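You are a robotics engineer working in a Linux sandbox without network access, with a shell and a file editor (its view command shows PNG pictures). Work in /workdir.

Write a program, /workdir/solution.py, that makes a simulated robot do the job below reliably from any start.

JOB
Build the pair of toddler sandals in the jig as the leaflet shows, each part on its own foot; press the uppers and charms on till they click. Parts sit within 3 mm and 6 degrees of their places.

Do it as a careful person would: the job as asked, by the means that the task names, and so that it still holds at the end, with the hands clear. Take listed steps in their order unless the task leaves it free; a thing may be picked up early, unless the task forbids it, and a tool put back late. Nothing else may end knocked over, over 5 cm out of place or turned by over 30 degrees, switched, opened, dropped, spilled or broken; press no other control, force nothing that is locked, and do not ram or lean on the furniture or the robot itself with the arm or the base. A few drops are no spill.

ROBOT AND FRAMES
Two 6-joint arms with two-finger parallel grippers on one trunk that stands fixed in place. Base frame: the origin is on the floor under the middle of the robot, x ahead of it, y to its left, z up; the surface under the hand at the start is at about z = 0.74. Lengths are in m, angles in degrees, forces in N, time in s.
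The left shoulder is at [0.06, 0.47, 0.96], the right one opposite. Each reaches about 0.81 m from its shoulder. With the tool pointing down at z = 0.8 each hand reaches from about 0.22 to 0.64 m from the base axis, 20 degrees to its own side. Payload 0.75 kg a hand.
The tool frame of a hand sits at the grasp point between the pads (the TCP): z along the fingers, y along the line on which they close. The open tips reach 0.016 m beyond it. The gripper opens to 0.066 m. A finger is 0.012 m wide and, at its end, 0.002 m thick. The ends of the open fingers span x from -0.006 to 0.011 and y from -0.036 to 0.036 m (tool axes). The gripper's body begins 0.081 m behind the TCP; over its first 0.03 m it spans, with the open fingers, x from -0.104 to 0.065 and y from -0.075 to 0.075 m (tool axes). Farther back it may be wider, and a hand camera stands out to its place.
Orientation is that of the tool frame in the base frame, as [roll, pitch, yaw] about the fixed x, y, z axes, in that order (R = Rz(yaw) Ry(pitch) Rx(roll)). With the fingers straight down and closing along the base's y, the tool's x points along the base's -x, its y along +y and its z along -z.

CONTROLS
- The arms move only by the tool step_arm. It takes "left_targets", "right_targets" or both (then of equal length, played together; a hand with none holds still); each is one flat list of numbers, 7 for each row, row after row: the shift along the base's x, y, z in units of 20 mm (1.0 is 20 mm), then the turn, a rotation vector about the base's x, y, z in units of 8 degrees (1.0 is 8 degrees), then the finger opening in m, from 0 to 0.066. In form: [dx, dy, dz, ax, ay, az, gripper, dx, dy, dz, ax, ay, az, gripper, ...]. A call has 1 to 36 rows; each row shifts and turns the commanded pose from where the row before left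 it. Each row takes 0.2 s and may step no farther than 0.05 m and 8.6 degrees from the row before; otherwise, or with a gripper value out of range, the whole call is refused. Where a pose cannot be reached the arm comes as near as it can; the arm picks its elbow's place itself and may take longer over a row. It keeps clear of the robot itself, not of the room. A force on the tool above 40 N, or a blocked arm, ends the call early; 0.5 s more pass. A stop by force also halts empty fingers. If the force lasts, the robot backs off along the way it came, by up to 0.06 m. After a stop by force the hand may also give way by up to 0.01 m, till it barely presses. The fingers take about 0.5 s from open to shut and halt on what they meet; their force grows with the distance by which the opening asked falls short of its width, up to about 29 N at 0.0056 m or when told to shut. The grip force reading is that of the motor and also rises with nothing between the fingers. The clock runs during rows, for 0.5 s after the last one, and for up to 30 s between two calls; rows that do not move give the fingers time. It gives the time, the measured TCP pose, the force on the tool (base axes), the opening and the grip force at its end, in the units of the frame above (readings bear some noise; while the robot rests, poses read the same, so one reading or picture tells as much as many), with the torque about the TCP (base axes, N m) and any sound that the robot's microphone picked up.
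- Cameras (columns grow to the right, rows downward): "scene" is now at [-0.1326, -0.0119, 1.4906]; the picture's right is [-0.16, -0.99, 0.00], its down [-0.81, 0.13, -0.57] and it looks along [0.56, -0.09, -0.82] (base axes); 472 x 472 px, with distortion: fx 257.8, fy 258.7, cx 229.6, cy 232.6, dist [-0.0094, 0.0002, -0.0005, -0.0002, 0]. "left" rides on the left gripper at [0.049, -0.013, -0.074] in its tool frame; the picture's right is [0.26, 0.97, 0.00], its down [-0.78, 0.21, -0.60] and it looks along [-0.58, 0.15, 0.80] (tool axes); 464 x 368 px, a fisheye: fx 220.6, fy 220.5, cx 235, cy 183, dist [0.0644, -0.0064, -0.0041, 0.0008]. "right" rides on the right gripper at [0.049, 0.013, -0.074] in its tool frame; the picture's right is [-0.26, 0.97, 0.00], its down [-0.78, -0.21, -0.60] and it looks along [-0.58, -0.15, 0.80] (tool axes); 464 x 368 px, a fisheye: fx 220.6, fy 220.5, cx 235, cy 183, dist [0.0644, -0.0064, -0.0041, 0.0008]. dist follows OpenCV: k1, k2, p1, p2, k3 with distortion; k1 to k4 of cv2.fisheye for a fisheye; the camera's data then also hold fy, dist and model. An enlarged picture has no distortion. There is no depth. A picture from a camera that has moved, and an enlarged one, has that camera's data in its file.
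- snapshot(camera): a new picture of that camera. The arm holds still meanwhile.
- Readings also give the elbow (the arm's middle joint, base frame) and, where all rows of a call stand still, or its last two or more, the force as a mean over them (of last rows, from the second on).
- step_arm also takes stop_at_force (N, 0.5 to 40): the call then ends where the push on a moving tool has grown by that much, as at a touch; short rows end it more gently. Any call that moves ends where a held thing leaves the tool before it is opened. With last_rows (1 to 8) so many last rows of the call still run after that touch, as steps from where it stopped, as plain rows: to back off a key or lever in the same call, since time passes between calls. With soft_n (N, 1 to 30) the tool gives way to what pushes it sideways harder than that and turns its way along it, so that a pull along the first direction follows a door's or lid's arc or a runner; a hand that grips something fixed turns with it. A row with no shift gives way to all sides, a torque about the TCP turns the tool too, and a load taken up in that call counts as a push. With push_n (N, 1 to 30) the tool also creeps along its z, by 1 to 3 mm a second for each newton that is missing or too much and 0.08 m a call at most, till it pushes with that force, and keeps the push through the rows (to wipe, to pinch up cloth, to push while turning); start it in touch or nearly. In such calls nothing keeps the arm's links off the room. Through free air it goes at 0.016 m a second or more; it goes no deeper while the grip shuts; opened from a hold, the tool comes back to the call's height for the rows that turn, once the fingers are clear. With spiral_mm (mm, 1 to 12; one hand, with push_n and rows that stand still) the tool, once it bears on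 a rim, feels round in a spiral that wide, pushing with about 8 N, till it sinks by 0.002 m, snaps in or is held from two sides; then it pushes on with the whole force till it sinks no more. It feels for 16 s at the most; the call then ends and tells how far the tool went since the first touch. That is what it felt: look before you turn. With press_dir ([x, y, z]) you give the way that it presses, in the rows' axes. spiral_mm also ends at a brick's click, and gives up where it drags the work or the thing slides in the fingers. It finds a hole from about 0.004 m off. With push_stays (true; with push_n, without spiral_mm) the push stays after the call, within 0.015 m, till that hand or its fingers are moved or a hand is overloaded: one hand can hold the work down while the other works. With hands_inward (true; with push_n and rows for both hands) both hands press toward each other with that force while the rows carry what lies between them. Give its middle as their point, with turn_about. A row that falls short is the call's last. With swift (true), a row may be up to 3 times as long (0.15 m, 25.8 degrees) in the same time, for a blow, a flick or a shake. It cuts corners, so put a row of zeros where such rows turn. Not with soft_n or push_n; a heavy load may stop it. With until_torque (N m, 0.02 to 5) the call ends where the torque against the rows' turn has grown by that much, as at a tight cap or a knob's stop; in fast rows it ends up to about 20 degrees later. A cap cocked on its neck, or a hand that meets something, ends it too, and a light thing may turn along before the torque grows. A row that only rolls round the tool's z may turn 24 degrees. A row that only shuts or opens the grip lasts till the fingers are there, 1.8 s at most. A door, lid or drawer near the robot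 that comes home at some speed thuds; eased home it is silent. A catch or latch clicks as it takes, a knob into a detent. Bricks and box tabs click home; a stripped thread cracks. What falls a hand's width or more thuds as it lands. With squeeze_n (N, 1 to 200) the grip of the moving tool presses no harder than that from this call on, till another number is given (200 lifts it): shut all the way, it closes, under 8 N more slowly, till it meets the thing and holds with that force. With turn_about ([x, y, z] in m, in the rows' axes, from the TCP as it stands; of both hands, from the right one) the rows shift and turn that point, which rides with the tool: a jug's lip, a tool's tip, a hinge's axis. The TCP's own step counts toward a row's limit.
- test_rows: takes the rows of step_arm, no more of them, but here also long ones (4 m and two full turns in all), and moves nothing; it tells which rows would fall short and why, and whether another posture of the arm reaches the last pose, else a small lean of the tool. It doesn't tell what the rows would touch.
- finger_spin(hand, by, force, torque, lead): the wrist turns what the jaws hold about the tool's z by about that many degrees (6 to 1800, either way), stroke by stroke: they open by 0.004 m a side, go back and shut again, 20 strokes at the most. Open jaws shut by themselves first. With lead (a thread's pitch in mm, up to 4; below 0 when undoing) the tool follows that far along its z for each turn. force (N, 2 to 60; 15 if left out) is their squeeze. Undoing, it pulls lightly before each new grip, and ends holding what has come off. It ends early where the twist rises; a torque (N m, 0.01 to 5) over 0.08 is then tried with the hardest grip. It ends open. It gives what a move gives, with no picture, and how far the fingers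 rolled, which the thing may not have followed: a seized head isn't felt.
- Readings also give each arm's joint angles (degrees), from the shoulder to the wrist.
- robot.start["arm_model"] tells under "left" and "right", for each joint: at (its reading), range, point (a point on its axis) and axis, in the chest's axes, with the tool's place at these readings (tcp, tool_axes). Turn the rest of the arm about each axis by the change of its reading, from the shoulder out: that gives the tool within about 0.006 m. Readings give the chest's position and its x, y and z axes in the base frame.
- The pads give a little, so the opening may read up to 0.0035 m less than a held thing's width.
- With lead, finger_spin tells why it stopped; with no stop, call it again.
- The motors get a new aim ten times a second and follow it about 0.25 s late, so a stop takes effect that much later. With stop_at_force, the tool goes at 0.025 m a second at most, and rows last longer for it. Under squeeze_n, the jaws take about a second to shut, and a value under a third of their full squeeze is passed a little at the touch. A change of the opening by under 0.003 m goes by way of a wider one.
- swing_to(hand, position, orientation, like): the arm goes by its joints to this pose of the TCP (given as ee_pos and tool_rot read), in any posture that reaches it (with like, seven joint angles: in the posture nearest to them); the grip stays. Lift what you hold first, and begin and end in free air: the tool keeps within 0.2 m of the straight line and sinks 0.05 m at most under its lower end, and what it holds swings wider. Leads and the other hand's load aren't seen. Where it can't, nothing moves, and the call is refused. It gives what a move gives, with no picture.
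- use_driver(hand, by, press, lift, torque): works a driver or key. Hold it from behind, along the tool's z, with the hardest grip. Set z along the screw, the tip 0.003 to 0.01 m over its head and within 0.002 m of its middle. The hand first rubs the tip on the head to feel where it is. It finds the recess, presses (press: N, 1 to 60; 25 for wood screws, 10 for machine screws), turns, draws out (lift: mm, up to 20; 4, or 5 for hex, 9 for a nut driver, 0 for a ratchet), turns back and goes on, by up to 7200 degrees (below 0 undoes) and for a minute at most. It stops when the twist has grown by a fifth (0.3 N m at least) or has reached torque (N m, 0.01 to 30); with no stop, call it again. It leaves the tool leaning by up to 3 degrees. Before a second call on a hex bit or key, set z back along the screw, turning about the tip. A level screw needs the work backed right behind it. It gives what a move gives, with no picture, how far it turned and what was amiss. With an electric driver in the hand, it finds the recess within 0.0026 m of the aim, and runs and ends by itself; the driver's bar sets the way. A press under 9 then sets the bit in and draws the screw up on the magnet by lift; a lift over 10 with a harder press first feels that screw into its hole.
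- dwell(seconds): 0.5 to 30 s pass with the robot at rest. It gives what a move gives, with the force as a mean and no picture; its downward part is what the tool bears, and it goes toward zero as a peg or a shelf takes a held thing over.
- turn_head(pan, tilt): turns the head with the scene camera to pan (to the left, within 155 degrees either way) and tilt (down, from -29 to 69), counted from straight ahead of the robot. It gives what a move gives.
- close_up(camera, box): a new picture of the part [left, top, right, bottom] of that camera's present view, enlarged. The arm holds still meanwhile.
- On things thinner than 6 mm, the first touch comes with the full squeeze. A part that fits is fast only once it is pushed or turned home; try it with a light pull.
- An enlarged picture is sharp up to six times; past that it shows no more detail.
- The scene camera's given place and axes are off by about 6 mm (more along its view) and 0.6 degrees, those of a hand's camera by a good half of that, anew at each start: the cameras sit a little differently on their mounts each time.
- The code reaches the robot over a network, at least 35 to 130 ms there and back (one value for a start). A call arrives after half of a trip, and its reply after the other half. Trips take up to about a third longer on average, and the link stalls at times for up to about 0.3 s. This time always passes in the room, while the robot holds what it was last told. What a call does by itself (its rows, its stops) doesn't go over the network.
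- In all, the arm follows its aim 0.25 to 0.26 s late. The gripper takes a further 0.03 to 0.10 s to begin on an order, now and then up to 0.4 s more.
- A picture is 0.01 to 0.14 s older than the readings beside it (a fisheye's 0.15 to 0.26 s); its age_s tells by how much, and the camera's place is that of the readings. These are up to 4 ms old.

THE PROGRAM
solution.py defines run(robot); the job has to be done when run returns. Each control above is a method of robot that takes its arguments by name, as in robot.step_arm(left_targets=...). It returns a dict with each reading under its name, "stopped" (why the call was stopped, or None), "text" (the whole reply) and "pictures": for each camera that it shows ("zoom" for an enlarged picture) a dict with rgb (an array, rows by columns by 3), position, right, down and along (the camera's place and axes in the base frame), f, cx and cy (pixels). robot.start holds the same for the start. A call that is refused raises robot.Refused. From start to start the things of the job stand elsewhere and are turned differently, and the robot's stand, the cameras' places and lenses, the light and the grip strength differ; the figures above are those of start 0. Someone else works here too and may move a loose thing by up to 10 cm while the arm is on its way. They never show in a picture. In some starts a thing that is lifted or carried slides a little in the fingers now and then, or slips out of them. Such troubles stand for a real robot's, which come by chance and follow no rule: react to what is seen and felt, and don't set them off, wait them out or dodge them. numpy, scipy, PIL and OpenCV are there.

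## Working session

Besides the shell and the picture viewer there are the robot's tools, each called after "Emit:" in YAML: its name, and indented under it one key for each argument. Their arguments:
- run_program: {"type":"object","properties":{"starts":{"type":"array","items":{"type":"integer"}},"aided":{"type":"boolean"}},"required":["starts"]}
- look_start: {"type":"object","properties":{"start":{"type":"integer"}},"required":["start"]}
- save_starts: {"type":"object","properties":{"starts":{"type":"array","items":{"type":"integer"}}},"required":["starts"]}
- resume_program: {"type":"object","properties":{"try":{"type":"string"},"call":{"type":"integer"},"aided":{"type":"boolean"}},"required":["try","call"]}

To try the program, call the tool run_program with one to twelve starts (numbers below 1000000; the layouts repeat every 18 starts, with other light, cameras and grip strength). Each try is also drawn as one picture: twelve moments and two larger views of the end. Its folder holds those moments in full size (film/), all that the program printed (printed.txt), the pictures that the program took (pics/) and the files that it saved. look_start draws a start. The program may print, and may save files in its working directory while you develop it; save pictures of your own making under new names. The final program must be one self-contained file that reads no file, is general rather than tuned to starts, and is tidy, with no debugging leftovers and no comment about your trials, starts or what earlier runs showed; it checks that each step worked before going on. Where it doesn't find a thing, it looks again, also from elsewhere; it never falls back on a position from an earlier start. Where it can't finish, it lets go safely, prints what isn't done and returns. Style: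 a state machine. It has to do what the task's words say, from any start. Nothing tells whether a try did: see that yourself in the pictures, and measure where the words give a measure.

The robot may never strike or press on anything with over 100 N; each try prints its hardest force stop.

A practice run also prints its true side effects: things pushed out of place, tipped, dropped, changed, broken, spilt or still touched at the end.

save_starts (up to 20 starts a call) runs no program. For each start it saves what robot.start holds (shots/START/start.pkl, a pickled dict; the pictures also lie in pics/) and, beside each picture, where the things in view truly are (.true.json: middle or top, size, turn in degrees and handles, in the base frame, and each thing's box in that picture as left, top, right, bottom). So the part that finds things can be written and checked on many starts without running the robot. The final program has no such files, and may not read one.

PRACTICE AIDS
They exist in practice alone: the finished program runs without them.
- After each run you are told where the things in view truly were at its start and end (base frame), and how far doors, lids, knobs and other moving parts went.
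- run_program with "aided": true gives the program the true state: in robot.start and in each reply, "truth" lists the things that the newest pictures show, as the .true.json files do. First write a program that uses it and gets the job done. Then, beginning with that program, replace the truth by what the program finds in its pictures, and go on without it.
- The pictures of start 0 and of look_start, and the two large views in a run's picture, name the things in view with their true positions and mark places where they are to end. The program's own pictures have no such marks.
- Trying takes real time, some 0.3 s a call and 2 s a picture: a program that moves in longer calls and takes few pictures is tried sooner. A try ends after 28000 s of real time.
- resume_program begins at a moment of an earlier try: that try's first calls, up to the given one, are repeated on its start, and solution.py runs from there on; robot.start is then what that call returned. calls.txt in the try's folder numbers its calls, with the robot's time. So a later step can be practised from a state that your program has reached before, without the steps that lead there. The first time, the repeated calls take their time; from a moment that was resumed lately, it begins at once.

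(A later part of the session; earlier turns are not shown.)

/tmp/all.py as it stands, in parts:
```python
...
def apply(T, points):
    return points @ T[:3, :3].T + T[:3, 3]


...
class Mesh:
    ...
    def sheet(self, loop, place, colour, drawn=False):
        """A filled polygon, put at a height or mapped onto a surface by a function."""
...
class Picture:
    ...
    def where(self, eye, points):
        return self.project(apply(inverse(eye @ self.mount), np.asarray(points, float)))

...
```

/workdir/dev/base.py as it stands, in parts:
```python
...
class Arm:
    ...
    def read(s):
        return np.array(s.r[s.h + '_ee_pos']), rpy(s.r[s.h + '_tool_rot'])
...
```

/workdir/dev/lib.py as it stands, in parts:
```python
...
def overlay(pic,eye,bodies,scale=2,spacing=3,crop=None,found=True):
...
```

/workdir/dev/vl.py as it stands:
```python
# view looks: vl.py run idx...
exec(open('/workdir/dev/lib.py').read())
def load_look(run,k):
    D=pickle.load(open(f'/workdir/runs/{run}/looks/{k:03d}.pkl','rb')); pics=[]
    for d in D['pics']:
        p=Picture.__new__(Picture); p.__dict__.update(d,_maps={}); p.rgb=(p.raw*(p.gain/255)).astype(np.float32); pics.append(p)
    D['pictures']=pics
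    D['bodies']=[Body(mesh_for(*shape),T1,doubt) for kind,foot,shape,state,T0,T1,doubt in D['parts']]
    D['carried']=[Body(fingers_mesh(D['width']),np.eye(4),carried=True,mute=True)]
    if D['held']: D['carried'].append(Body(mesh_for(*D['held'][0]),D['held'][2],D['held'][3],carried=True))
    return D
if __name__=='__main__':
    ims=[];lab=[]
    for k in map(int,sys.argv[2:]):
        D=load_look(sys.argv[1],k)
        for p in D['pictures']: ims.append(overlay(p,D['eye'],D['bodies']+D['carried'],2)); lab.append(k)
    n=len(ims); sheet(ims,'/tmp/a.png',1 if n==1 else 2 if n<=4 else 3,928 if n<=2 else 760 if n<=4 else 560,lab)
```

```bash
cd /workdir; grep -v "look#\|settle" runs/015_start3/log.txt | cut -c1-200 | sed -n 5,200p
```

```text
[54 56s 105r] CHOOSE right outsole [('right', 22, 0.3, [0.61, -0.47], 49), ('right', 22, 0.2, [0.51, -0.12], 49)]
      focus 0.97/158 moved [ 0.77 -0.38 -0.    0.   -0.   -0.15] true-est [ 1.48  4.65 -0.41] yaw 0.7 tilt 0
      focus 0.85/197 moved [ 0.9  -0.48 -0.    0.   -0.   -0.16] true-est [ 1.59  5.67 -0.41] yaw 0.8 tilt 0
[61 66s 117r] at grasp [-0.13  0.08 -0.96  0.08 -0.06  0.09] [-3.3  0.1  2.1]
[62 68s 118r] gripped 0.0496 0.0488 30.7
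      held 0.97/205 moved [ 0.48  0.87  0.06  0.12 -1.26  0.73] true-est [-0.    1.6  -0.35] yaw 0.5 tilt 1
      held 0.93/468 moved [ 0.03 -0.14 -0.42 -0.2   0.34 -0.06] true-est [0.02 1.92 0.46] yaw 0.2 tilt 1
[70 83s 142r] lowered [0.3  0.98 2.68] [-0.9 -0.5  1.5] 0
      focus 0.99/160 moved [ 0.19 -0.52 -0.6   0.09 -0.16  0.2 ] true-est [0.26 2.5  0.41] yaw 0.1 tilt 0
[73 85s 146r] INSPECT right outsole [ 0.19 -0.52 -0.6   0.09 -0.16  0.2 ] 0.99
[73 85s 147r] CHOOSE right midsole [('left', 22, 0.3, [0.52, 0.23], 49), ('left', 22, 0.2, [0.3, 0.23], 49), ('right', 42, 3.0, [0.3, 0.23], 48), ('right', 42, 1.5, [0.51, -0.12], 48)]
      focus 1.00/255 moved [-0.51  0.24  0.   -0.   -0.   -0.07] true-est [-2.15  1.09 -0.06] yaw 0.1 tilt 0
      focus 1.00/324 moved [ 0.64 -0.09  0.    0.   -0.   -0.06] true-est [-2.03  1.73 -0.06] yaw 0.2 tilt 0
[80 100s 162r] at grasp [-0.28 -0.77  0.44  0.19 -0.07  0.2 ] [-3.2  2.3  1.6]
[81 101s 164r] gripped 0.0496 0.0488 30.9
      held 0.98/342 moved [-0.32  0.46  0.72  0.11 -0.44  0.6 ] true-est [-0.77  1.14 -0.67] yaw 0.3 tilt 0
[86 110s 176r] lowered [-1.06  1.18  0.77] [-1.5  1.3  5.4] 0
      focus 1.00/257 moved [-1.44  1.17  0.   -0.   -0.    0.11] true-est [-0.56  0.83 -0.06] yaw -0.1 tilt 0
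[89 114s 182r] INSPECT right midsole [-1.44  1.17  0.   -0.   -0.    0.11] 1.0
[89 114s 182r] CHOOSE right midsole [('right', 42, 3.0, [0.29, 0.23], 48), ('right', 42, 1.5, [0.51, -0.12], 48)]
      focus 0.99/233 moved [-0.14  0.74  0.    0.    0.    0.06] true-est [-0.42  0.08 -0.06] yaw -0.2 tilt 0
      focus 1.00/309 moved [ 0.2  -0.17  0.    0.    0.    0.02] true-est [-0.62  0.26 -0.06] yaw -0.2 tilt 0
[97 130s 195r] at grasp [-0.42  0.59  0.39 -0.09 -0.11  0.02] [-3.3 -6.1  3.4]
[98 131s 197r] gripped 0.0483 0.0478 30.7
      held 0.80/305 moved [ 0.57  0.15  0.18 -0.08 -0.09  0.63] true-est [0.04 1.85 0.06] yaw 0.4 tilt 0
      held 0.77/765 moved [ 0.02 -0.23  0.24 -0.11 -0.05  0.01] true-est [ 0.82  2.29 -0.31] yaw -0.1 tilt 0
[109 148s 222r] on pegs [-0.23  0.17  1.08] [-2.7 -2.3  1.9]
[110 150s 224r] lowered [-0.6   0.25  1.02] [-3.4 -2.8  3.8] 0
      focus 1.00/220 moved [ 0.63 -0.37  0.39 -0.01  0.04  0.11] true-est [-0.39  2.17 -0.22] yaw -0.0 tilt 0
[113 153s 230r] INSPECT right midsole [ 0.63 -0.37  0.39 -0.01  0.04  0.11] 1.0
[113 153s 230r] CHOOSE right ball cushion [('right', 22, 0.2, [0.35, 0.04], 27), ('right', 22, 0.2, [0.54, -0.12], 27)]
[116 159s 237r] examine right ball cushion {'right ball cushion': np.float64(1.22)} [  -0.74    0.72    0.      0.     -0.   -169.11]
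      focus 0.97/195 moved [ 0.07 -0.    0.    0.    0.    0.86] true-est [-0.51  1.76 -0.05] yaw -6.6 tilt 0
[116 159s 238r] CHOOSE right ball cushion [('right', 22, 0.2, [0.35, 0.04], 27), ('right', 22, 0.2, [0.54, -0.12], 27)]
      focus 0.96/194 moved [ 0.05 -0.    0.   -0.    0.   -0.35] true-est [-0.56  1.75 -0.05] yaw -6.3 tilt 0
      focus 0.99/205 moved [-0.23  0.27  0.   -0.    0.   -2.39] true-est [-0.3   1.51 -0.05] yaw -3.9 tilt 0
[129 175s 256r] at grasp [-0.41  0.41 -0.27 -0.18 -0.17 -0.03] [ 0.5  0.5 -1.3]
[130 176s 257r] gripped 0.0262 0.0274 31.1
      held 0.57/163 moved [ 0.55  1.51  0.55 -0.83  0.68 -1.41] true-est [ 0.06  2.79 -0.59] yaw 1.4 tilt 0
      held 0.52/163 moved [ 0.09 -0.12  0.39 -0.71  0.26 -0.09] true-est [-0.41  2.46 -1.27] yaw 2.3 tilt 1
[141 193s 289r] lowered [ 0.17 -0.17 -0.16] [-3.4 -3.2  1.1] 0
      focus 0.63/65 moved [-1.6   0.51  0.85 -0.96 -1.09 -0.46] true-est [ 1.1   2.88 -0.68] yaw 0.7 tilt 0
[145 197s 299r] INSPECT right ball cushion [-1.6   0.51  0.85 -0.96 -1.09 -0.46] 0.63
[145 197s 300r] CHOOSE right heel cushion [('right', 22, 0.2, [0.3, -0.11], 25), ('right', 22, 0.2, [0.46, -0.12], 25)]
[148 202s 309r] examine right heel cushion {'right heel cushion': np.float64(1.27)} [-0.09  0.39  0.    0.   -0.    4.21]
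      focus 0.97/171 moved [-0.13  0.03 -0.    0.   -0.    0.25] true-est [ 0.98  1.03 -0.05] yaw 0.9 tilt 0
      focus 0.98/179 moved [-0.22 -0.08 -0.   -0.   -0.   -2.87] true-est [ 1.05  1.26 -0.05] yaw 3.8 tilt 0
[154 210s 320r] at grasp [ 0.03  0.28  0.16  0.14 -0.16  0.15] [-3.5 -4.6  1. ]
[155 211s 321r] gripped 0.024 0.0253 31.2
      held 0.84/146 moved [ 0.16  0.09  0.08 -0.23  3.17 -0.75] true-est [ 1.1   1.96 -0.24] yaw 4.8 tilt 1
      held 0.84/146 moved [-0.41 -0.13  0.17  1.76  1.36  2.54] true-est [ 0.89  2.05 -0.55] yaw 2.2 tilt 4
[165 226s 348r] lowered [-0.24 -0.1   0.95] [-0.8  0.   3. ] 0
      focus 1.00/88 moved [ 0.63  0.24 -0.04  1.7  -0.88  3.03] true-est [-0.2   1.96  0.2 ] yaw -3.3 tilt 0
[169 228s 358r] INSPECT right heel cushion [ 0.63  0.24 -0.04  1.7  -0.88  3.03] 1.0
[169 228s 359r] CHOOSE right footbed [('right', 22, 0.3, [0.53, -0.25], 49), ('right', 22, 0.2, [0.51, -0.12], 49)]
      focus 1.00/192 moved [ 0.42  0.39 -0.   -0.   -0.   -0.17] true-est [ 1.26  2.44 -0.06] yaw 0.2 tilt 0
      focus 1.00/236 moved [ 0.17  0.17 -0.    0.   -0.   -0.02] true-est [ 1.09  2.61 -0.06] yaw 0.3 tilt 0
[175 242s 373r] at grasp [-0.07  0.43  0.54  0.01 -0.31  0.29] [ 2.6  2.4 -2.2]
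[176 243s 375r] gripped 0.0496 0.0488 30.3
      held 0.97/242 moved [ 0.9   1.03  0.05  0.18 -0.03  0.29] true-est [ 0.14  2.19 -0.55] yaw 0.3 tilt 0
      held 0.96/587 moved [-0.02 -0.1  -0.19 -0.31  0.09  0.03] true-est [-0.29  2.34 -0.42] yaw 0.7 tilt 1
[184 256s 402r] on pegs [-0.13  0.85  0.88] [0.5 0.5 1.8]
[185 257s 406r] lowered [-0.23  0.76  1.29] [ 1.4 -0.3  1.4] 0
      focus 0.99/181 moved [ 0.32 -0.99  0.32 -0.09 -0.02  0.25] true-est [-0.15  1.9  -0.18] yaw 0.5 tilt 0
[188 260s 413r] INSPECT right footbed [ 0.32 -0.99  0.32 -0.09 -0.02  0.25] 0.99
[188 260s 415r] CHOOSE right toe cap [('left', 30, 0.7, [0.38, 0.22], 61), ('left', 30, 0.8, [0.35, 0.04], 61), ('right', 22, 0.7, [0.35, 0.04], 61), ('right', 22, 0.4, [0.56, -0.12], 61)]
[191 269s 425r] examine right toe cap {'right toe cap': np.float64(1.16), 'left toe cap': np.float64(0.77)} [ 0.35 -0.87  0.    0.    0.    0.14]
      focus 0.92/119 moved [-0.03 -0.01 -0.   -0.   -0.    0.19] true-est [-0.02  1.    0.  ] yaw -0.3 tilt 0
      focus 0.87/171 moved [-0.76  0.53  0.   -0.   -0.   -0.08] true-est [-0.59  0.28  0.  ] yaw -0.2 tilt 0
[195 276s 433r] at grasp [ 0.55  0.26  0.16  0.03 -0.11 -0.39] [-3.9  2.4  2.5]
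[196 278s 435r] gripped 0.0605 0.0611 31.0
NEW KEYS {'stopped in row 6 (left hand)': 'the held thing left the tool; the commanded pose is now the measured one'}
   [197] TEXT stopped in row 6 (left hand): the held thing left the tool; the commanded pose is now the measured one
   [197] STOP stopped in row 6 (left hand): the held thing left the tool; the commanded pose is now the measured one
stopped: stopped in row 6 (left hand): the held thing left the tool; the commanded pose is now the measured one
[219 286s 482r] SEARCH missing []
[219 286s 484r] CHOOSE right toe cap [('left', 30, 0.7, [0.35, 0.21], 61), ('left', 30, 0.8, [0.35, 0.04], 61), ('right', 22, 0.7, [0.35, 0.04], 61), ('right', 22, 0.4, [0.56, -0.12], 61)]
[221 301s 493r] examine right toe cap {'right toe cap': np.float64(1.12), 'left toe cap': np.float64(0.76)} [ 0.29 -0.18 -0.    0.    0.    0.1 ]
      focus 0.87/119 moved [-0.02  0.26 -0.   -0.   -0.   -0.06] true-est [-1.04  0.67  0.  ] yaw -0.2 tilt 0
      focus 0.90/172 moved [-0.17 -0.09 -0.    0.   -0.    0.01] true-est [-0.95  0.49  0.  ] yaw -0.2 tilt 0
[225 308s 502r] at grasp [-0.51 -0.48 -0.41  0.02 -0.07  0.11] [ 3.8 -2.  -2. ]
[226 309s 504r] gripped 0.0608 0.0611 30.9
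      held 0.96/182 moved [ 0.62  0.51  0.79 -0.17 -0.42  0.31] true-est [-0.04  0.78 -1.38] yaw -0.1 tilt 0
[231 317s 521r] lowered [-0.35  0.37  1.15] [-1.1  1.7  4. ] 0
      focus 0.96/129 moved [-1.11 -0.27  0.    0.   -0.   -0.49] true-est [-0.23  1.23 -0.  ] yaw 0.5 tilt 0
[234 320s 527r] INSPECT right toe cap [-1.11 -0.27  0.    0.   -0.   -0.49] 0.96
[234 320s 528r] CHOOSE right toe cap [('right', 22, 0.7, [0.35, 0.04], 61), ('right', 22, 0.4, [0.56, -0.12], 61)]
      focus 0.99/104 moved [ 0.14  0.17  0.    0.    0.   -0.15] true-est [-0.45  1.28 -0.  ] yaw 0.6 tilt 0
      focus 0.93/166 moved [-0.11  0.03  0.    0.    0.   -0.04] true-est [-0.42  1.18 -0.  ] yaw 0.7 tilt 0
[241 334s 544r] at grasp [ 0.22  0.21 -0.41 -0.03 -0.03 -0.04] [ 0.9  1.4 -0.5]
[242 336s 547r] gripped 0.0605 0.0611 30.6
      held 0.90/184 moved [ 0.32  0.64  0.7  -1.09  0.49  0.  ] true-est [ 0.6   3.03 -0.06] yaw 0.3 tilt 0
      held 0.77/423 moved [-0.01  0.21  0.34  0.73  0.27 -0.19] true-est [-0.17  2.89 -1.13] yaw 0.3 tilt 1
[252 351s 583r] lowered [0.61 1.38 1.73] [-4.9 -4.3  2.8] 0
NEW KEYS {'heard': 'snap'}
   [253] TEXT heard: snap
[253 352s 588r] press 4 [ 0.5   0.7  -0.89] [1.4 1.5 4.6] 0.0605 0
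[254 354s 593r] press 8 [ 0.6   0.7  -0.99] [1.4 1.3 9.7] 0.0605 0
[255 355s 598r] press 13 [ 0.7   0.7  -1.09] [ 2.6  1.4 14.2] 0.0605 0
[256 356s 602r] press 18 [ 0.71  0.8  -1.19] [ 0.7  1.1 19.8] 0.0605 0
[257 357s 606r] press 24 [ 0.71  0.7  -1.19] [ 2.7  1.8 23.9] 0.0605 0
      focus 0.95/108 moved [-1.06  0.73  0.36  0.67  1.12 -0.17] true-est [ 0.51  1.84 -0.2 ] yaw 0.7 tilt 0
[261 361s 617r] INSPECT right toe cap [-1.06  0.73  0.36  0.67  1.12 -0.17] 0.95
[261 361s 618r] CHOOSE right heel cup [('left', 12, 0.3, [0.39, 0.11], 49), ('left', 12, 0.3, [0.31, 0.03], 49), ('right', 22, 0.2, [0.31, 0.03], 49), ('right', 22, 0.2, [0.46, -0.12], 49)]
[264 370s 627r] examine right heel cup {'right heel cup': np.float64(0.91), 'left heel cup': np.float64(0.74)} [-0.11 -0.43  0.   -0.   -0.   -0.63]
      focus 0.71/121 moved [ 0.   -0.08 -0.   -0.    0.    0.63] 
      focus 0.68/168 moved [-0.09  0.04 -0.   -0.   -0.   -0.01] 
[268 377s 634r] at grasp [ 0.3  -0.72  0.78  0.12  0.14  0.11] [-0.1 -0.2  1.8]
[269 379s 636r] gripped 0.049 0.0492 31.1
      held 0.59/190 moved [ 0.37 -0.51  0.89 -0.57  0.04 -0.08] 
[274 388s 647r] lowered [ 0.9  -0.99  0.92] [-2.   2.7  1. ] 0
      focus 0.68/124 moved [ 0.49 -0.49 -0.    0.    0.    0.17] 
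[277 391s 652r] INSPECT right heel cup [ 0.49 -0.49 -0.    0.    0.    0.17] 0.68
[277 391s 652r] CHOOSE right heel cup [('right', 22, 0.2, [0.31, 0.03], 49), ('right', 22, 0.2, [0.46, -0.12], 49)]
      focus 0.82/97 moved [ 0.03  0.04  0.    0.   -0.   -0.17] 
      focus 0.81/125 moved [ 0.01 -0.19 -0.    0.   -0.    0.24] 
[285 406s 669r] at grasp [ 0.16 -0.23  0.22  0.07 -0.13 -0.51] [-1.1 -0.3  2.6]
[286 408s 670r] gripped 0.049 0.0492 30.9
      held 0.76/129 moved [-0.45  0.82  0.88  0.51  0.89 -0.2 ] 
      held 0.64/310 moved [-0.01 -0.25 -0.33  0.31 -0.3   0.23] 
[298 427s 707r] lowered [1.29 2.15 1.53] [-0.1  0.6  2.7] 0
   [299] TEXT heard: snap
[299 428s 710r] press 4 [-0.1   0.81 -0.99] [0.2 1.  4.3] 0.049 0
[300 429s 714r] press 8 [-0.1   0.91 -1.1 ] [1.2 1.3 9.7] 0.049 0
[301 430s 719r] press 13 [-0.1   0.81 -1.2 ] [ 1.9  2.1 14.1] 0.049 0
[302 432s 722r] press 18 [-0.01  0.81 -1.19] [ 1.2  0.9 19.7] 0.049 0
[303 433s 726r] press 24 [-0.11  0.81 -1.29] [ 1.   1.2 22.6] 0.049 0
      focus 0.80/97 moved [-1.51  0.44  0.51 -0.29 -0.28  0.17] 
[307 436s 736r] INSPECT right heel cup [-1.51  0.44  0.51 -0.29 -0.28  0.17] 0.8
[307 436s 737r] CHOOSE right strap [('right', 22, 0.4, [0.4, -0.51], 58), ('right', 22, 0.2, [0.51, -0.12], 58)]
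[309 441s 742r] examine right strap {'right strap': np.float64(0.93), 'left strap': np.float64(0.69)} [ 0.01 -0.91 -0.    0.   -0.   -0.26]
      focus 0.72/137 moved [ 0.12 -0.03  0.    0.   -0.    0.06] 
      focus 0.90/191 moved [-0.02  0.16  0.    0.    0.   -0.05] 
[315 450s 750r] at grasp [-0.01 -0.03  0.44 -0.01  0.04 -0.29] [ 3.7  0.2 -1.6]
[316 451s 752r] gripped 0.0592 0.0582 31.2
      held 0.87/216 moved [-0.25  1.32 -4.36 15.49  1.51 -0.99] 
[319 456s 762r] REPLAN [('right', 6, 0.0, [0.4, -0.51], 59), ('right', 6, 0.2, [0.51, -0.12], 59)]
      held 0.89/205 moved [-0.02 -0.19 -0.05 -0.21 -0.03  0.06] 
      held 0.68/536 moved [ 0.09 -0.14 -0.45  0.31  0.06  0.02] 
[330 477s 794r] lowered [0.98 0.73 1.36] [-3.3 -2.2  3.2] 0
   [331] TEXT heard: snap
[331 478s 798r] press 4 [ 0.6   0.5  -1.19] [2.4 1.6 5.5] 0.0586 0
[332 480s 800r] press 8 [ 0.71  0.39 -1.29] [-1.7 -0.6  9.5] 0.0586 0
[333 481s 803r] press 13 [ 0.8   0.39 -1.39] [ 2.6  3.1 16.1] 0.0586 0
[334 482s 806r] press 18 [ 0.8   0.4  -1.39] [-1.9 -1.1 18.3] 0.0586 0
[335 483s 810r] press 24 [ 0.8   0.4  -1.49] [-1.2 -0.7 25. ] 0.0586 0
      focus 0.81/139 moved [ 0.02  0.99  0.5  -0.49 -0.11  0.02] 
[339 487s 821r] INSPECT right strap [ 0.02  0.99  0.5  -0.49 -0.11  0.02] 0.81
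[339 487s 822r] CHOOSE right flower [('left', 22, 0.2, [0.32, 0.33], 19), ('left', 22, 0.2, [0.28, 0.03], 19), ('right', 30, 0.2, [0.28, 0.03], 19), ('right', 30, 0.2, [0.56, -0.12], 19)]
[343 496s 832r] examine right flower {'right flower': np.float64(0.79)} [-0.04  0.05  0.    0.   -0.   -0.07]
      focus 0.75/182 moved [-0.33 -0.16  0.   -0.   -0.    0.2 ] 
      focus 0.73/194 moved [-0.08 -0.41  0.    0.   -0.   -0.23] 
[348 502s 839r] at grasp [ 0.01  0.63  1.46 -0.17 -0.   -0.14] [-2.5  0.7  1.9]
[349 502s 840r] gripped 0.0189 0.0187 31.3
      held 0.79/169 moved [-0.2   0.73  1.71  2.15 -4.76  0.31] 
[355 512s 857r] lowered [ 0.3  -0.83  4.35] [-4.   4.4  6.9] 0
      focus 0.58/189 moved [ 0.71 -0.88  0.    0.   -0.    0.64] 
[359 516s 864r] INSPECT right flower [ 0.71 -0.88  0.    0.   -0.    0.64] 0.58
[359 516s 865r] CHOOSE right flower [('right', 30, 0.2, [0.28, 0.03], 19), ('right', 30, 0.2, [0.56, -0.12], 19)]
      focus 0.69/186 moved [-0.27  0.17  0.    0.    0.   -0.14] 
      focus 0.68/188 moved [-0.06 -0.7   0.    0.    0.    0.1 ] 
[368 531s 883r] at grasp [ 0.02 -0.11  0.22  0.22 -0.12 -0.24] [ 0.1  1.8 -1.1]
[369 532s 884r] gripped 0.0186 0.0187 30.7
      held 0.92/146 moved [ 0.54  0.13  5.26 -0.51  2.58 -0.07] 
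[373 536s 897r] REPLAN None
      held 0.91/148 moved [-0.11 -0.29  0.35 -0.87  0.75  0.13] 
[378 547s 911r] lowered [1.55 1.18 6.14] [-0.5 -3.1  9.9] 0
      focus 0.62/184 moved [ 1.02  1.3   0.   -0.    0.    0.1 ] 
[382 550s 918r] INSPECT right flower [ 1.02  1.3   0.   -0.    0.    0.1 ] 0.62
[382 550s 919r] CHOOSE right flower [('right', 30, 0.2, [0.28, 0.03], 19), ('right', 30, 0.2, [0.56, -0.12], 19)]
      focus 0.62/189 moved [-0.16 -0.08  0.   -0.    0.    0.02] 
      focus 0.66/188 moved [-0.14  0.03  0.   -0.    0.    0.32] 
[389 559s 930r] at grasp [-0.47 -0.56  0.39 -0.08 -0.16  0.07] [-2.7 -4.8  2.9]
[390 560s 931r] gripped 0.0186 0.0187 30.6
      held 0.94/140 moved [ 0.15  0.28  6.1  -1.35  2.08  0.04] 
[394 564s 944r] REPLAN None
      held 0.93/134 moved [-0.18 -0.14  0.38 -0.06  1.12 -0.  ] 
[399 574s 956r] lowered [1.75 2.46 6.99] [-3.8 -9.5 11.8] 0
      focus 0.62/180 moved [ 0.77  1.97  0.   -0.    0.    0.19] 
[403 578s 962r] INSPECT right flower [ 0.77  1.97  0.   -0.    0.    0.19] 0.62
[403 578s 964r] CHOOSE right flower [('right', 30, 0.2, [0.28, 0.03], 19), ('right', 30, 0.2, [0.56, -0.12], 19)]
      focus 0.62/182 moved [-0.1  -0.    0.   -0.    0.    0.04] 
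      focus 0.68/188 moved [-0.25 -0.05  0.    0.    0.    0.26] 
[412 589s 977r] at grasp [-0.75  0.14  0.48 -0.   -0.03 -0.24] [-3.1 -8.5  5.5]
[413 590s 978r] gripped 0.0186 0.0187 31.2
      held 0.93/136 moved [ 0.59  0.63  5.22 -0.71  1.34 -0.17] 
[417 594s 991r] REPLAN None
      held 0.90/142 moved [-0.22 -0.05  0.46 -0.17  1.67 -0.12] 
[422 604s 1004r] lowered [0.65 0.35 6.15] [-2.  -6.9 12.2] 0
      focus 0.62/183 moved [-0.09  0.22  0.   -0.    0.    0.02] 
[426 608s 1010r] INSPECT right flower [-0.09  0.22  0.   -0.    0.    0.02] 0.62
[426 608s 1010r] CHOOSE right flower [('right', 30, 0.2, [0.28, 0.03], 19), ('right', 30, 0.2, [0.56, -0.12], 19)]
      focus 0.66/182 moved [-0.16 -0.04  0.    0.    0.    0.06] 
      focus 0.68/188 moved [-0.12  0.15  0.   -0.    0.    0.02] 
[437 621s 1026r] at grasp [-0.74 -0.74  0.56  0.22 -0.04 -0.24] [-3.6 -4.5  1.6]
[438 622s 1027r] gripped 0.0186 0.0187 31.0
```

```bash
cd /workdir; grep -n "flower" runs/015_start3/log.txt | head -0; grep "look#" runs/015_start3/log.txt | cut -c1-60 | awk '$1>"[340"' | head -12; for s in 0 1 6; do echo == $s; grep -v "look#\|settle\|at grasp" runs/015_start$s/log.txt | grep -v "focus 0.[89]\|focus 1\|held 0.[89]" | cut -c1-170 | sed -n 5,200p | awk '/cushion/{f=1} f' | head -75; done
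```

```text
[47 36s 82r] look#0 left blur 27.5 d [ 1.97  5.8  -2.2  -0.2
[49 42s 90r] look#1 left blur 4.3 d [ 0.16 -0.55 -0.03  0.22
[52 50s 98r] look#2 right blur 26.8 d [-0.42  0.6  -1.07  0.
[54 56s 105r] look#3 right blur 4.4 d [-0.46 -0.48 -0.    0.
[56 59s 110r] look#4 right blur 5.9 d [ 0.23 -0.61 -0.87  0.
[58 62s 114r] look#5 right blur 2.5 d [-0.1   0.6  -0.3  -0.
[65 75s 129r] look#6 right blur 3.8 d [ 1.18 -0.73 -0.17  0.
[68 78s 137r] look#7 right blur 1.6 d [ 0.17 -0.33 -0.11  0.
[73 85s 146r] look#8 right blur 1.2 d [-0.27  0.38  0.28  0.
[76 94s 156r] look#9 left blur 4.4 d [-0.11 -0.07  0.13  0.1
[78 97s 160r] look#10 left blur 1.9 d [-0.08 -0.   -0.04 -0.
[84 106s 172r] look#11 left blur 5.2 d [-0.25 -1.09 -0.08  0
== 0
[114 157s 234r] CHOOSE right ball cushion [('right', 22, 0.2, [0.31, -0.05], 29), ('right', 22, 0.4, [0.5, -0.17], 29)]
[117 160s 240r] examine right ball cushion {'right ball cushion': np.float64(1.28)} [  -1.14   -0.72    0.      0.      0.   -140.54]
[117 160s 241r] CHOOSE right ball cushion [('right', 22, 0.2, [0.31, -0.05], 27), ('right', 22, 0.2, [0.5, -0.17], 27)]
[128 174s 257r] gripped 0.0263 0.0274 29.2
[137 188s 283r] lowered [1.29 0.78 3.62] [-1.3 -1.7  4.6] 0
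      focus 0.70/168 moved [-1.37  1.63  1.61 -3.26  0.52 -6.14] true-est [-10.47   3.54   2.56] yaw 5.2 tilt 22
[141 192s 293r] INSPECT right ball cushion [-1.37  1.63  1.61 -3.26  0.52 -6.14] 0.7
[141 192s 294r] CHOOSE right heel cushion [('left', 22, 0.2, [0.46, 0.19], 25), ('left', 22, 0.4, [0.38, 0.03], 25), ('right', 22, 0.2, [0.38, 0.03], 25), ('right', 22, 0
[145 200s 307r] examine right heel cushion {'right heel cushion': np.float64(1.18)} [ 0.42  0.57  0.    0.   -0.    1.33]
[150 207s 316r] gripped 0.0236 0.0247 29.3
      held 0.74/156 moved [ 0.14  0.39 -0.2   0.61  0.75  1.72] true-est [-9.46  2.24  2.08] yaw -3.5 tilt 0
[156 216s 329r] lowered [-0.2  -1.31  0.32] [-1.7  0.9  0.2] 0
[160 219s 336r] INSPECT right heel cushion [-3.82  0.13 -0.    0.   -0.   -1.88] 0.87
[160 219s 336r] CHOOSE right heel cushion [('right', 22, 0.2, [0.38, 0.03], 25), ('right', 22, 0.2, [0.42, -0.17], 25)]
[172 238s 361r] gripped 0.0242 0.0253 29.1
[185 257s 393r] lowered [-1.04 -0.69 -0.01] [-3.9 -3.9  1.6] 0
[189 260s 401r] INSPECT right heel cushion [ 1.25 -0.35  0.53 -1.83  0.79 -0.11] 0.98
[189 260s 402r] CHOOSE right footbed [('right', 12, 0.3, [0.49, -0.3], 49), ('right', 12, 0.3, [0.47, -0.17], 49)]
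      focus 0.01/237 moved [-0.88 -0.94  0.    0.   -0.   -0.94] true-est [-73.77 -41.67  -0.06] yaw -0.1 tilt 0
[215 274s 455r] SEARCH missing []
[215 274s 455r] CHOOSE right footbed [('right', 12, 0.3, [0.43, -0.34], 49), ('right', 12, 0.3, [0.47, -0.17], 49)]
[221 296s 470r] gripped 0.0493 0.0488 28.7
[233 313s 506r] on pegs [-0.03  0.35  1.2 ] [-1.1 -0.7  0.3]
[234 314s 510r] lowered [0.65 0.69 1.71] [-0.1 -0.1  1.5] 0
[237 317s 516r] INSPECT right footbed [-0.48  0.52  0.73 -0.06 -0.26  0.12] 1.0
[237 317s 517r] CHOOSE right toe cap [('right', 42, 6.1, [0.28, 0.22], 4), ('right', 42, 2.0, [0.52, -0.17], 4)]
[239 323s 526r] examine right toe cap {'right toe cap': np.float64(1.1), 'left toe cap': np.float64(0.7)} [ 0.25  0.34 -0.   -0.   -0.    0.41]
[248 335s 539r] gripped 0.0 0.0038 20.0
[250 339s 544r] CHOOSE right toe cap [('right', 42, 6.1, [0.28, 0.22], 4), ('right', 42, 2.0, [0.52, -0.17], 4)]
[257 349s 557r] gripped 0.0 0.0038 22.7
[259 352s 560r] CHOOSE right toe cap [('right', 42, 5.7, [0.29, 0.22], 4), ('right', 42, 2.0, [0.52, -0.17], 4)]
[269 364s 574r] gripped 0.0 0.0038 22.3
[271 367s 579r] CHOOSE right toe cap [('left', 12, 0.8, [0.28, 0.22], 61), ('left', 12, 0.8, [0.27, 0.02], 61), ('right', 22, 0.7, [0.27, 0.02], 61), ('right', 22, 0.4, [
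[278 382s 596r] gripped 0.0608 0.0611 29.3
[283 391s 610r] lowered [0.44 0.3  0.64] [-2.5  3.8  1.9] 0
[286 394s 615r] INSPECT right toe cap [ 0.7  -0.18 -0.    0.    0.   -0.51] 0.96
[286 394s 616r] CHOOSE right toe cap [('right', 22, 0.7, [0.27, 0.03], 61), ('right', 22, 0.4, [0.52, -0.17], 61)]
[294 410s 632r] gripped 0.0604 0.0611 29.0
[306 430s 668r] lowered [2.03 1.94 6.55] [-4.7 -3.5  9. ] 0
[307 431s 674r] press 4 [0.2  0.01 0.1 ] [-0.7 -0.3  6.1] 0.0604 0
[308 433s 678r] press 8 [0.2 0.1 0. ] [-3.1 -1.1 11.5] 0.0604 0
[309 434s 683r] press 13 [ 0.38 -0.07 -0.19] [-0.3  0.3 15.4] 0.0604 0
[310 435s 689r] press 18 [ 0.28 -0.27 -0.19] [ 2.3  0.6 18.8] 0.0604 0
[311 436s 694r] press 24 [ 0.09 -0.48 -0.5 ] [ 1.4 -0.3 22. ] 0.0604 0
      focus 0.21/128 moved [-0.7   3.32  0.45  0.26 -0.1  -1.56] true-est [-4.72  6.27  1.73] yaw 2.1 tilt 13
[315 440s 704r] INSPECT right toe cap [0. 0. 0. 0. 0. 0.] 0.21
[315 440s 704r] CHOOSE right heel cup [('right', 22, 0.9, [0.35, 0.08], 49), ('right', 22, 0.2, [0.42, -0.17], 49)]
[317 444s 710r] examine right heel cup {'right heel cup': np.float64(1.05), 'left heel cup': np.float64(0.93)} [ 0.23  0.16  0.   -0.   -0.   -0.15]
      focus 0.75/138 moved [ 0.12  0.34 -0.    0.    0.    0.61] 
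[329 460s 724r] gripped 0.0482 0.0492 28.7
      held 0.74/312 moved [ 0.26 -0.28 -0.2  -0.4  -0.11 -0.5 ] 
[338 475s 754r] lowered [-0.57  1.01  3.74] [-4.5 -0.9  8.6] 0
NEW KEYS {'heard': 'snap'}
   [339] TEXT heard: snap
[339 476s 758r] press 4 [-0.81 -0.28 -3.23] [1.  0.7 1.3] 0.0482 0
[340 477s 764r] press 8 [-0.83 -0.36 -3.33] [1.8 0.1 8.4] 0.0482 0
[341 479s 768r] press 13 [-0.93 -0.56 -3.43] [ 3.3  1.6 12.6] 0.0482 0
[342 480s 772r] press 18 [-0.84 -0.66 -3.53] [ 2.4  0.3 16.1] 0.0482 0
[343 481s 776r] press 24 [-0.83 -0.76 -3.53] [ 0.7  0.6 21.9] 0.0482 0
[347 485s 786r] INSPECT right heel cup [-1.39 -0.56  0.67  0.02 -0.18 -0.18] 0.81
[347 485s 786r] CHOOSE right strap [('right', 22, 0.3, [0.61, -0.47], 58), ('right', 22, 0.2, [0.48, -0.17], 58)]
[349 492s 793r] examine right strap {'right strap': np.float64(0.92), 'left strap': np.float64(0.69)} [-1.04 -0.75  0.   -0.   -0.    0.47]
      focus 0.70/148 moved [-0.21 -0.19  0.   -0.    0.   -0.04] 
[356 502s 801r] gripped 0.0598 0.0582 28.9
   [367] TEXT heard: snap
[367 523s 835r] lowered [-0.16  0.12  1.3 ] [-1.2 -1.2  4.5] 0
[368 525s 839r] press 4 [ 0.17 -0.07 -0.09] [-1.   0.   9.8] 0.0598 0
[369 526s 842r] press 8 [ 0.27 -0.07 -0.09] [-0.6 -1.9 13.2] 0.0598 0
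[370 527s 846r] press 13 [ 0.09 -0.49 -0.81] [-0.9 -1.1 16.5] 0.0598 0
[371 528s 851r] press 18 [ 0.18 -0.58 -0.8 ] [ 0.2 -0.4 20.8] 0.0598 0
[372 529s 855r] press 24 [ 0.18 -0.67 -0.9 ] [ 1.2  0.3 23.7] 0.0598 0
[376 533s 865r] INSPECT right strap [-0.37  0.2   1.36 -0.67 -0.06 -0.09] 0.9
[376 533s 865r] CHOOSE right flower [('right', -15, 3.8, [0.43, 0.01], 21), ('right', -15, 3.2, [0.52, -0.17], 21)]
[379 538s 872r] examine right flower {'right flower': np.float64(0.43)} [ 0.15  1.43 -0.    0.   -0.    0.22]
      focus 0.56/151 moved [0.4  0.61 0.   0.   0.   0.11] 
== 1
[114 158s 230r] CHOOSE left ball cushion [('right', 22, 0.2, [0.36, -0.15], 27), ('right', 22, 0.2, [0.31, 0.03], 27), ('left', 28, 0.5, [0.31, 0.03], 28), ('left', 28, 0
[118 166s 240r] examine left ball cushion {'left ball cushion': np.float64(1.28)} [ 0.02  0.62  0.   -0.    0.    4.7 ]
[125 176s 249r] gripped 0.0262 0.0274 30.9
[131 185s 264r] lowered [0.15 0.86 1.19] [-1.1 -1.   3.4] 0
[135 188s 270r] INSPECT left ball cushion [-0.23  1.33  0.    0.   -0.   -0.7 ] 0.99
[135 188s 270r] CHOOSE left ball cushion [('left', 22, 0.2, [0.31, 0.03], 29), ('left', 22, 0.8, [0.54, 0.05], 29)]
[145 204s 293r] gripped 0.0283 0.0292 30.8
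[158 222s 326r] lowered [ 0.61 -0.09  3.12] [-0.4 -0.9  1.6] 0
[162 225s 334r] INSPECT left ball cushion [-0.34 -1.13  0.49 -4.85  0.09  1.55] 0.93
[162 225s 334r] CHOOSE left heel cushion [('left', 22, 0.2, [0.43, 0.26], 25), ('left', 22, 0.2, [0.46, 0.05], 25)]
[165 230s 342r] examine left heel cushion {'left heel cushion': np.float64(1.28)} [-0.27 -0.23  0.   -0.   -0.   -1.08]
[171 238s 351r] gripped 0.0215 0.0253 31.0
      held 0.56/136 moved [-1.81 -0.02  1.59 -7.86  0.13 20.54] true-est [-2.43 -4.42 -1.37] yaw 23.5 tilt 3
[175 243s 365r] REPLAN [('left', 19, 0.0, [0.43, 0.26], 21), ('left', 19, 0.4, [0.36, 0.0], 21), ('left', 22, 0.2, [0.36, 0.0], 25), ('left', 22, 0.2, [0.46, 0.05], 25)]
[178 250s 377r] REPLAN None
[183 259s 393r] lowered [0.11 0.36 2.85] [-3.6  2.5  4.6] 0
[187 263s 400r] INSPECT left heel cushion [ 0.23 -2.01 -0.    0.    0.    2.2 ] 0.94
[187 263s 400r] CHOOSE left heel cushion [('left', 22, 0.2, [0.44, 0.26], 25), ('left', 22, 0.2, [0.46, 0.05], 25)]
[196 274s 416r] gripped 0.0236 0.0253 31.5
[200 279s 428r] REPLAN [('left', 23, 0.0, [0.44, 0.26], 24), ('left', 23, 0.2, [0.46, 0.05], 24)]
[212 296s 455r] lowered [ 1.41 -1.19  2.18] [1.8 0.  2.3] 0
[216 299s 464r] INSPECT left heel cushion [-0.45  0.12  1.06  0.51 -0.38  9.85] 0.94
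[216 299s 466r] CHOOSE left footbed None
[221 310s 480r] drag [0.2 0.6 6.4] [ 0.32 -1.7   0.23] [-0.07  0.07  0.  ]
[222 314s 486r] dragged [5.8 0.3 1.1] [-70.14  65.84   0.32]
[245 319s 533r] SEARCH missing []
[245 319s 533r] CHOOSE left footbed [('left', 22, 0.2, [0.63, 0.48], 49), ('left', 22, 0.2, [0.51, 0.05], 49)]
[254 343s 549r] gripped 0.05 0.0488 30.6
[264 360s 579r] on pegs [-0.83 -0.67 -0.02] [-0.4  0.7  1.7]
[265 361s 582r] lowered [-0.16 -1.48  2.58] [-2.   0.8  2.4] 0
[268 364s 588r] INSPECT left footbed [ 1.12  0.76  0.33  0.05 -0.04 -0.1 ] 0.99
[268 364s 588r] CHOOSE left toe cap [('right', 42, 3.1, [0.39, -0.26], 4), ('right', 42, 4.6, [0.57, 0.05], 4)]
[271 372s 598r] examine left toe cap {'left toe cap': np.float64(1.1), 'right toe cap': np.float64(0.78)} [ 0.34  0.01  0.   -0.   -0.   -0.67]
[276 380s 605r] gripped 0.0 0.0039 23.5
[278 383s 609r] CHOOSE left toe cap [('right', 42, 3.1, [0.39, -0.27], 4), ('right', 42, 4.6, [0.57, 0.05], 4)]
[285 391s 620r] gripped 0.0 0.0039 24.1
[287 394s 622r] CHOOSE left toe cap [('right', 42, 3.1, [0.39, -0.27], 4), ('right', 42, 4.6, [0.57, 0.05], 4)]
[297 406s 636r] gripped 0.0 0.0039 24.4
[299 409s 639r] CHOOSE left toe cap [('right', 42, 3.2, [0.39, -0.27], 4), ('right', 42, 4.6, [0.57, 0.05], 4)]
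[307 419s 652r] gripped 0.0 0.0039 24.2
[309 422s 654r] CHOOSE left toe cap [('right', 42, 3.1, [0.39, -0.28], 4), ('right', 42, 4.6, [0.57, 0.05], 4)]
[311 424s 659r] examine left toe cap {'left toe cap': np.float64(1.08), 'right toe cap': np.float64(0.53)} [ 9.13 -1.68 -0.   -0.   -0.    1.87]
[311 424s 660r] CHOOSE left toe cap [('right', 42, 2.9, [0.39, -0.29], 4), ('right', 42, 4.6, [0.57, 0.05], 4)]
[318 435s 670r] gripped 0.0 0.0039 24.3
[320 438s 674r] CHOOSE left toe cap [('right', 42, 3.0, [0.39, -0.29], 4), ('right', 42, 4.6, [0.57, 0.05], 4)]
[322 440s 679r] examine left toe cap {'left toe cap': np.float64(1.1), 'right toe cap': np.float64(0.8)} [ 6.09 -2.27 -0.   -0.   -0.    0.04]
[328 449s 687r] gripped 0.0 0.0039 24.2
[330 452s 691r] CHOOSE left toe cap [('right', 42, 3.0, [0.39, -0.29], 4), ('right', 42, 4.6, [0.57, 0.05], 4)]
[337 460s 701r] gripped 0.0 0.0039 24.3
[339 464s 704r] CHOOSE left toe cap [('right', 42, 3.0, [0.39, -0.29], 4), ('right', 42, 4.6, [0.57, 0.05], 4)]
[346 472s 715r] gripped 0.0 0.0039 24.3
[348 475s 718r] CHOOSE left toe cap [('right', 42, 2.8, [0.39, -0.3], 4), ('right', 42, 4.6, [0.57, 0.05], 4)]
[355 484s 727r] gripped 0.0 0.0039 24.0
not done: left toe cap, left heel cup, left strap, left clover, left star, right outsole, right midsole, right ball cushion, right heel cushion, right footbed, right toe 
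== 6
[185 258s 400r] CHOOSE left ball cushion [('left', 34, 0.5, [0.39, -0.11], 28), ('left', 34, 2.3, [0.59, 0.04], 28)]
[188 262s 408r] examine left ball cushion {'left ball cushion': np.float64(1.22)} [ 0.12 -0.03  0.    0.    0.    0.36]
[200 278s 424r] gripped 0.0268 0.0278 33.0
      held 0.40/176 moved [-0.33  0.76  0.94 -0.24  0.15  0.21] true-est [-2.28  2.65 -1.58] yaw -0.3 tilt 0
      held 0.41/179 moved [-0.33  1.    1.24 -0.68 -0.02 -0.17] true-est [-2.13  2.03 -2.09] yaw -0.1 tilt 1
[213 296s 454r] lowered [ 1.4  -1.33  4.02] [0.7 0.1 2.6] 0
      focus 0.66/29 moved [-0.21 -0.73 -0.13  0.58 -0.32 -0.31] true-est [-1.93  2.87  0.3 ] yaw 2.5 tilt 0
[217 299s 464r] INSPECT left ball cushion [-0.21 -0.73 -0.13  0.58 -0.32 -0.31] 0.66
[217 299s 465r] CHOOSE left heel cushion [('right', 34, 0.3, [0.41, -0.49], 25), ('right', 34, 1.0, [0.51, 0.05], 25)]
[221 307s 476r] examine left heel cushion {'left heel cushion': np.float64(1.26)} [-0.89  0.76  0.    0.   -0.   -0.07]
[226 313s 487r] gripped 0.0236 0.0247 33.3
      held 0.72/158 moved [-0.07  0.06 -0.12  0.58 -0.02  0.33] true-est [-2.33  2.07 -1.42] yaw -1.3 tilt 1
[239 332s 527r] lowered [0.1  0.83 2.53] [-0.4 -0.6  2.9] 0
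[243 335s 535r] INSPECT left heel cushion [-0.02 -0.02  0.31  1.38  1.66 -3.84] 1.0
[243 335s 537r] CHOOSE left footbed None
[249 352s 554r] drag [-3.7  0.2  6.7] [1.19 0.85 1.  ] [-0.09  0.05  0.  ]
[250 356s 560r] dragged [ 4.7 -0.7  0.8] [-85.06  49.59   1.25]
[273 362s 603r] SEARCH missing []
[273 362s 604r] CHOOSE left footbed [('left', 22, 1.0, [0.66, 0.4], 49), ('left', 22, 0.2, [0.4, 0.45], 49), ('left', 30, 0.2, [0.4, 0.45], 49), ('left', 30, 0.5, [0.56, 
[281 387s 618r] gripped 0.0488 0.0488 33.1
[286 397s 632r] lowered [-1.24 -0.7   0.57] [-3.  -0.4  4.1] 0
[289 399s 637r] INSPECT left footbed [-0.46 -0.86 -0.    0.   -0.   -0.44] 1.0
[289 399s 637r] CHOOSE left footbed [('left', 30, 0.2, [0.4, 0.45], 49), ('left', 30, 0.5, [0.56, 0.04], 49)]
[295 410s 649r] gripped 0.048 0.0488 32.8
[298 415s 658r] REPLAN [('left', 30, 0.0, [0.4, 0.45], 48), ('left', 30, 0.3, [0.56, 0.04], 48)]
[309 432s 685r] on pegs [ 0.15 -0.75  5.07] [-3.8  2.2  9.8]
[318 443s 705r] on pegs [ 1.8  -0.49  7.17] [-5.1  4.9  6.5]
[321 446s 710r] INSPECT left footbed [ 1.4   1.82  9.59 -0.15 -0.13 -0.57] 0.8
[321 446s 712r] CHOOSE left toe cap [('right', 22, 0.7, [0.36, -0.34], 61), ('right', 22, 0.7, [0.38, -0.12], 61), ('left', 42, 2.1, [0.38, -0.12], 4), ('left', 42, 2.4, 
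[324 455s 721r] examine left toe cap {'left toe cap': np.float64(1.17), 'right toe cap': np.float64(0.8)} [ 0.33 -0.27 -0.    0.    0.   -0.02]
[329 464s 729r] gripped 0.0604 0.0611 33.0
[334 474s 746r] lowered [ 3.6   1.95 23.75] [ -7.9 -10.2  27.9] 0
[337 478s 752r] INSPECT left toe cap [-2.05 -6.34 -0.    0.    0.   15.26] 0.85
[337 478s 753r] CHOOSE left toe cap [('left', 42, 2.1, [0.37, -0.12], 4), ('left', 42, 2.6, [0.62, 0.04], 4)]
[350 500s 775r] gripped 0.0 0.0039 23.3
[352 503s 777r] CHOOSE left toe cap [('left', 42, 2.1, [0.37, -0.12], 4), ('left', 42, 2.6, [0.62, 0.04], 4)]
[354 506s 783r] examine left toe cap {'left toe cap': np.float64(1.07), 'right toe cap': np.float64(0.71)} [-6.98  5.03  0.   -0.   -0.   -2.33]
[354 506s 784r] CHOOSE left toe cap [('left', 42, 2.1, [0.37, -0.11], 4), ('left', 42, 2.6, [0.62, 0.04], 4)]
[369 527s 802r] gripped 0.0 0.0039 26.1
[371 531s 805r] CHOOSE left toe cap [('left', 42, 2.1, [0.37, -0.11], 4), ('left', 42, 2.6, [0.62, 0.04], 4)]
[383 546s 821r] gripped 0.0 0.0039 25.8
[385 549s 825r] CHOOSE left toe cap [('left', 42, 2.1, [0.37, -0.12], 4), ('left', 42, 2.6, [0.62, 0.04], 4)]
[400 568s 848r] gripped 0.0 0.0039 26.1
[402 572s 852r] CHOOSE left toe cap [('left', 42, 2.1, [0.37, -0.11], 4), ('left', 42, 2.6, [0.62, 0.04], 4)]
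[415 588s 872r] gripped 0.0 0.0039 26.0
[417 592s 875r] CHOOSE left toe cap [('left', 42, 2.1, [0.37, -0.11], 4), ('left', 42, 2.6, [0.62, 0.04], 4)]
[430 608s 893r] gripped 0.0 0.0039 25.8
[432 611s 896r] CHOOSE left toe cap [('left', 42, 2.1, [0.37, -0.11], 4), ('left', 42, 2.6, [0.62, 0.04], 4)]
[447 630s 917r] gripped 0.0 0.0039 25.4
[449 634s 921r] CHOOSE left toe cap [('left', 42, 2.2, [0.37, -0.1], 4), ('left', 42, 2.6, [0.62, 0.04], 4)]
[463 651s 940r] gripped 0.0 0.0039 25.4
not done: left toe cap, left heel cup, left strap, left clover, left star, right outsole, right midsole, right ball cushion, right heel cushion, right footbed, right toe 
```

```bash
cd /workdir; grep -n "look#" runs/015_start3/log.txt | cut -c1-40 | sed -n '30,62p' | tr '\n' ' '; grep "look#" runs/015_start1/log.txt | cut -c1-30 | sed -n '44,54p' | tr '\n' ' '
```

```text
103:[171 235s 366r] look#29 right blur 2 105:[173 238s 370r] look#30 right blur 1 110:[179 247s 384r] look#31 right blur 2 112:[182 250s 395r] look#32 right blur 1 117:[188 260s 413r] look#33 right blur 1 122:[191 269s 425r] look#34 left blur 3. 124:[193 273s 430r] look#35 left blur 2. 137:[221 301s 493r] look#36 left blur 1. 139:[223 304s 500r] look#37 left blur 1. 144:[229 313s 514r] look#38 left blur 3. 147:[234 320s 527r] look#39 left blur 1. 151:[237 329s 537r] look#40 right blur 2 153:[239 331s 541r] look#41 right blur 1 158:[245 340s 556r] look#42 right blur 2 160:[248 343s 568r] look#43 right blur 1 171:[261 361s 617r] look#44 right blur 1 176:[264 370s 628r] look#45 left blur 3. 178:[266 374s 632r] look#46 left blur 1. 184:[272 384s 643r] look#47 left blur 3. 187:[277 391s 652r] look#48 left blur 1. 191:[280 399s 661r] look#49 right blur 2 193:[282 402s 665r] look#50 right blur 1 199:[289 414s 681r] look#51 right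 blur 2 201:[292 417s 690r] look#52 right blur 1 211:[307 436s 736r] look#53 right blur 1 216:[309 441s 742r] look#54 right blur 2 218:[311 444s 746r] look#55 right blur 2 224:[319 456s 762r] look#56 right blur 2 227:[321 462s 770r] look#57 right blur 2 229:[324 465s 782r] look#58 right blur 1 239:[339 487s 821r] look#59 right blur 1 244:[343 496s 832r] look#60 left blur 3. 246:[346 498s 837r] look#61 left blur 3. [257 349s 560r] look#43 left b [260 352s 570r] look#44 left b [268 364s 588r] look#45 left b [271 372s 598r] look#46 right  [273 376s 602r] look#47 right  [280 385s 613r] look#48 right  [282 387s 617r] look#49 right  [289 396s 626r] look#50 right  [291 399s 629r] look#51 right  [301 411s 643r] look#52 right  [303 414s 647r] look#53 right  
```

```bash
cd /workdir; cat > dev/vc.py <<'EOF'
# crops of raw look pictures round a part: vc.py run kind idx... (o suffix: overlay)
exec(open('/workdir/dev/vl.py').read().split("if __name__")[0])
ims=[];lab=[]; kind=sys.argv[2]
for a in sys.argv[3:]:
    run=sys.argv[1]
    if ':' in a: run,a=a.split(':')
    k=int(a.rstrip('o')); D=load_look(run,k); p=D['pictures'][-1]
    c=[(b,D['eye']@b.T if b.carried else b.T) for b,kk in zip(D['bodies']+D['carried'][1:],[q[0] for q in D['parts']]+([D['held'][0][0]] if D['held'] else [])) if kk==kind]
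    b,T=min(c,key=lambda x:np.linalg.norm(x[1][:3,3]-D['eye'][:3,3]))
    px=p.where(D['eye'],apply(T,b.mesh.vertices)); m=(px.min(0)+px.max(0))/2; h=np.ptp(px,axis=0).max()/2*1.25
    sc=max(1,int(round(260/h))); im=overlay(p,D['eye'],D['bodies']+D['carried'],sc) if a.endswith('o') else cv2.resize(p.raw,None,fx=sc,fy=sc,interpolation=cv2.INTER_CUBIC)
    lo=np.maximum((m-h)*sc,0).astype(int); hi=((m+h)*sc).astype(int); ims.append(im[lo[1]:hi[1],lo[0]:hi[0]]); lab.append(a)
n=len(ims); sheet(ims,'/tmp/a.png',2 if n<=4 else 3,520 if n<=4 else 440,lab)
EOF
python3 dev/vc.py 015_start3 "toe cap" 41 43 43o 015_start1:47 015_start1:47o 44
```

```text
(no output)
```

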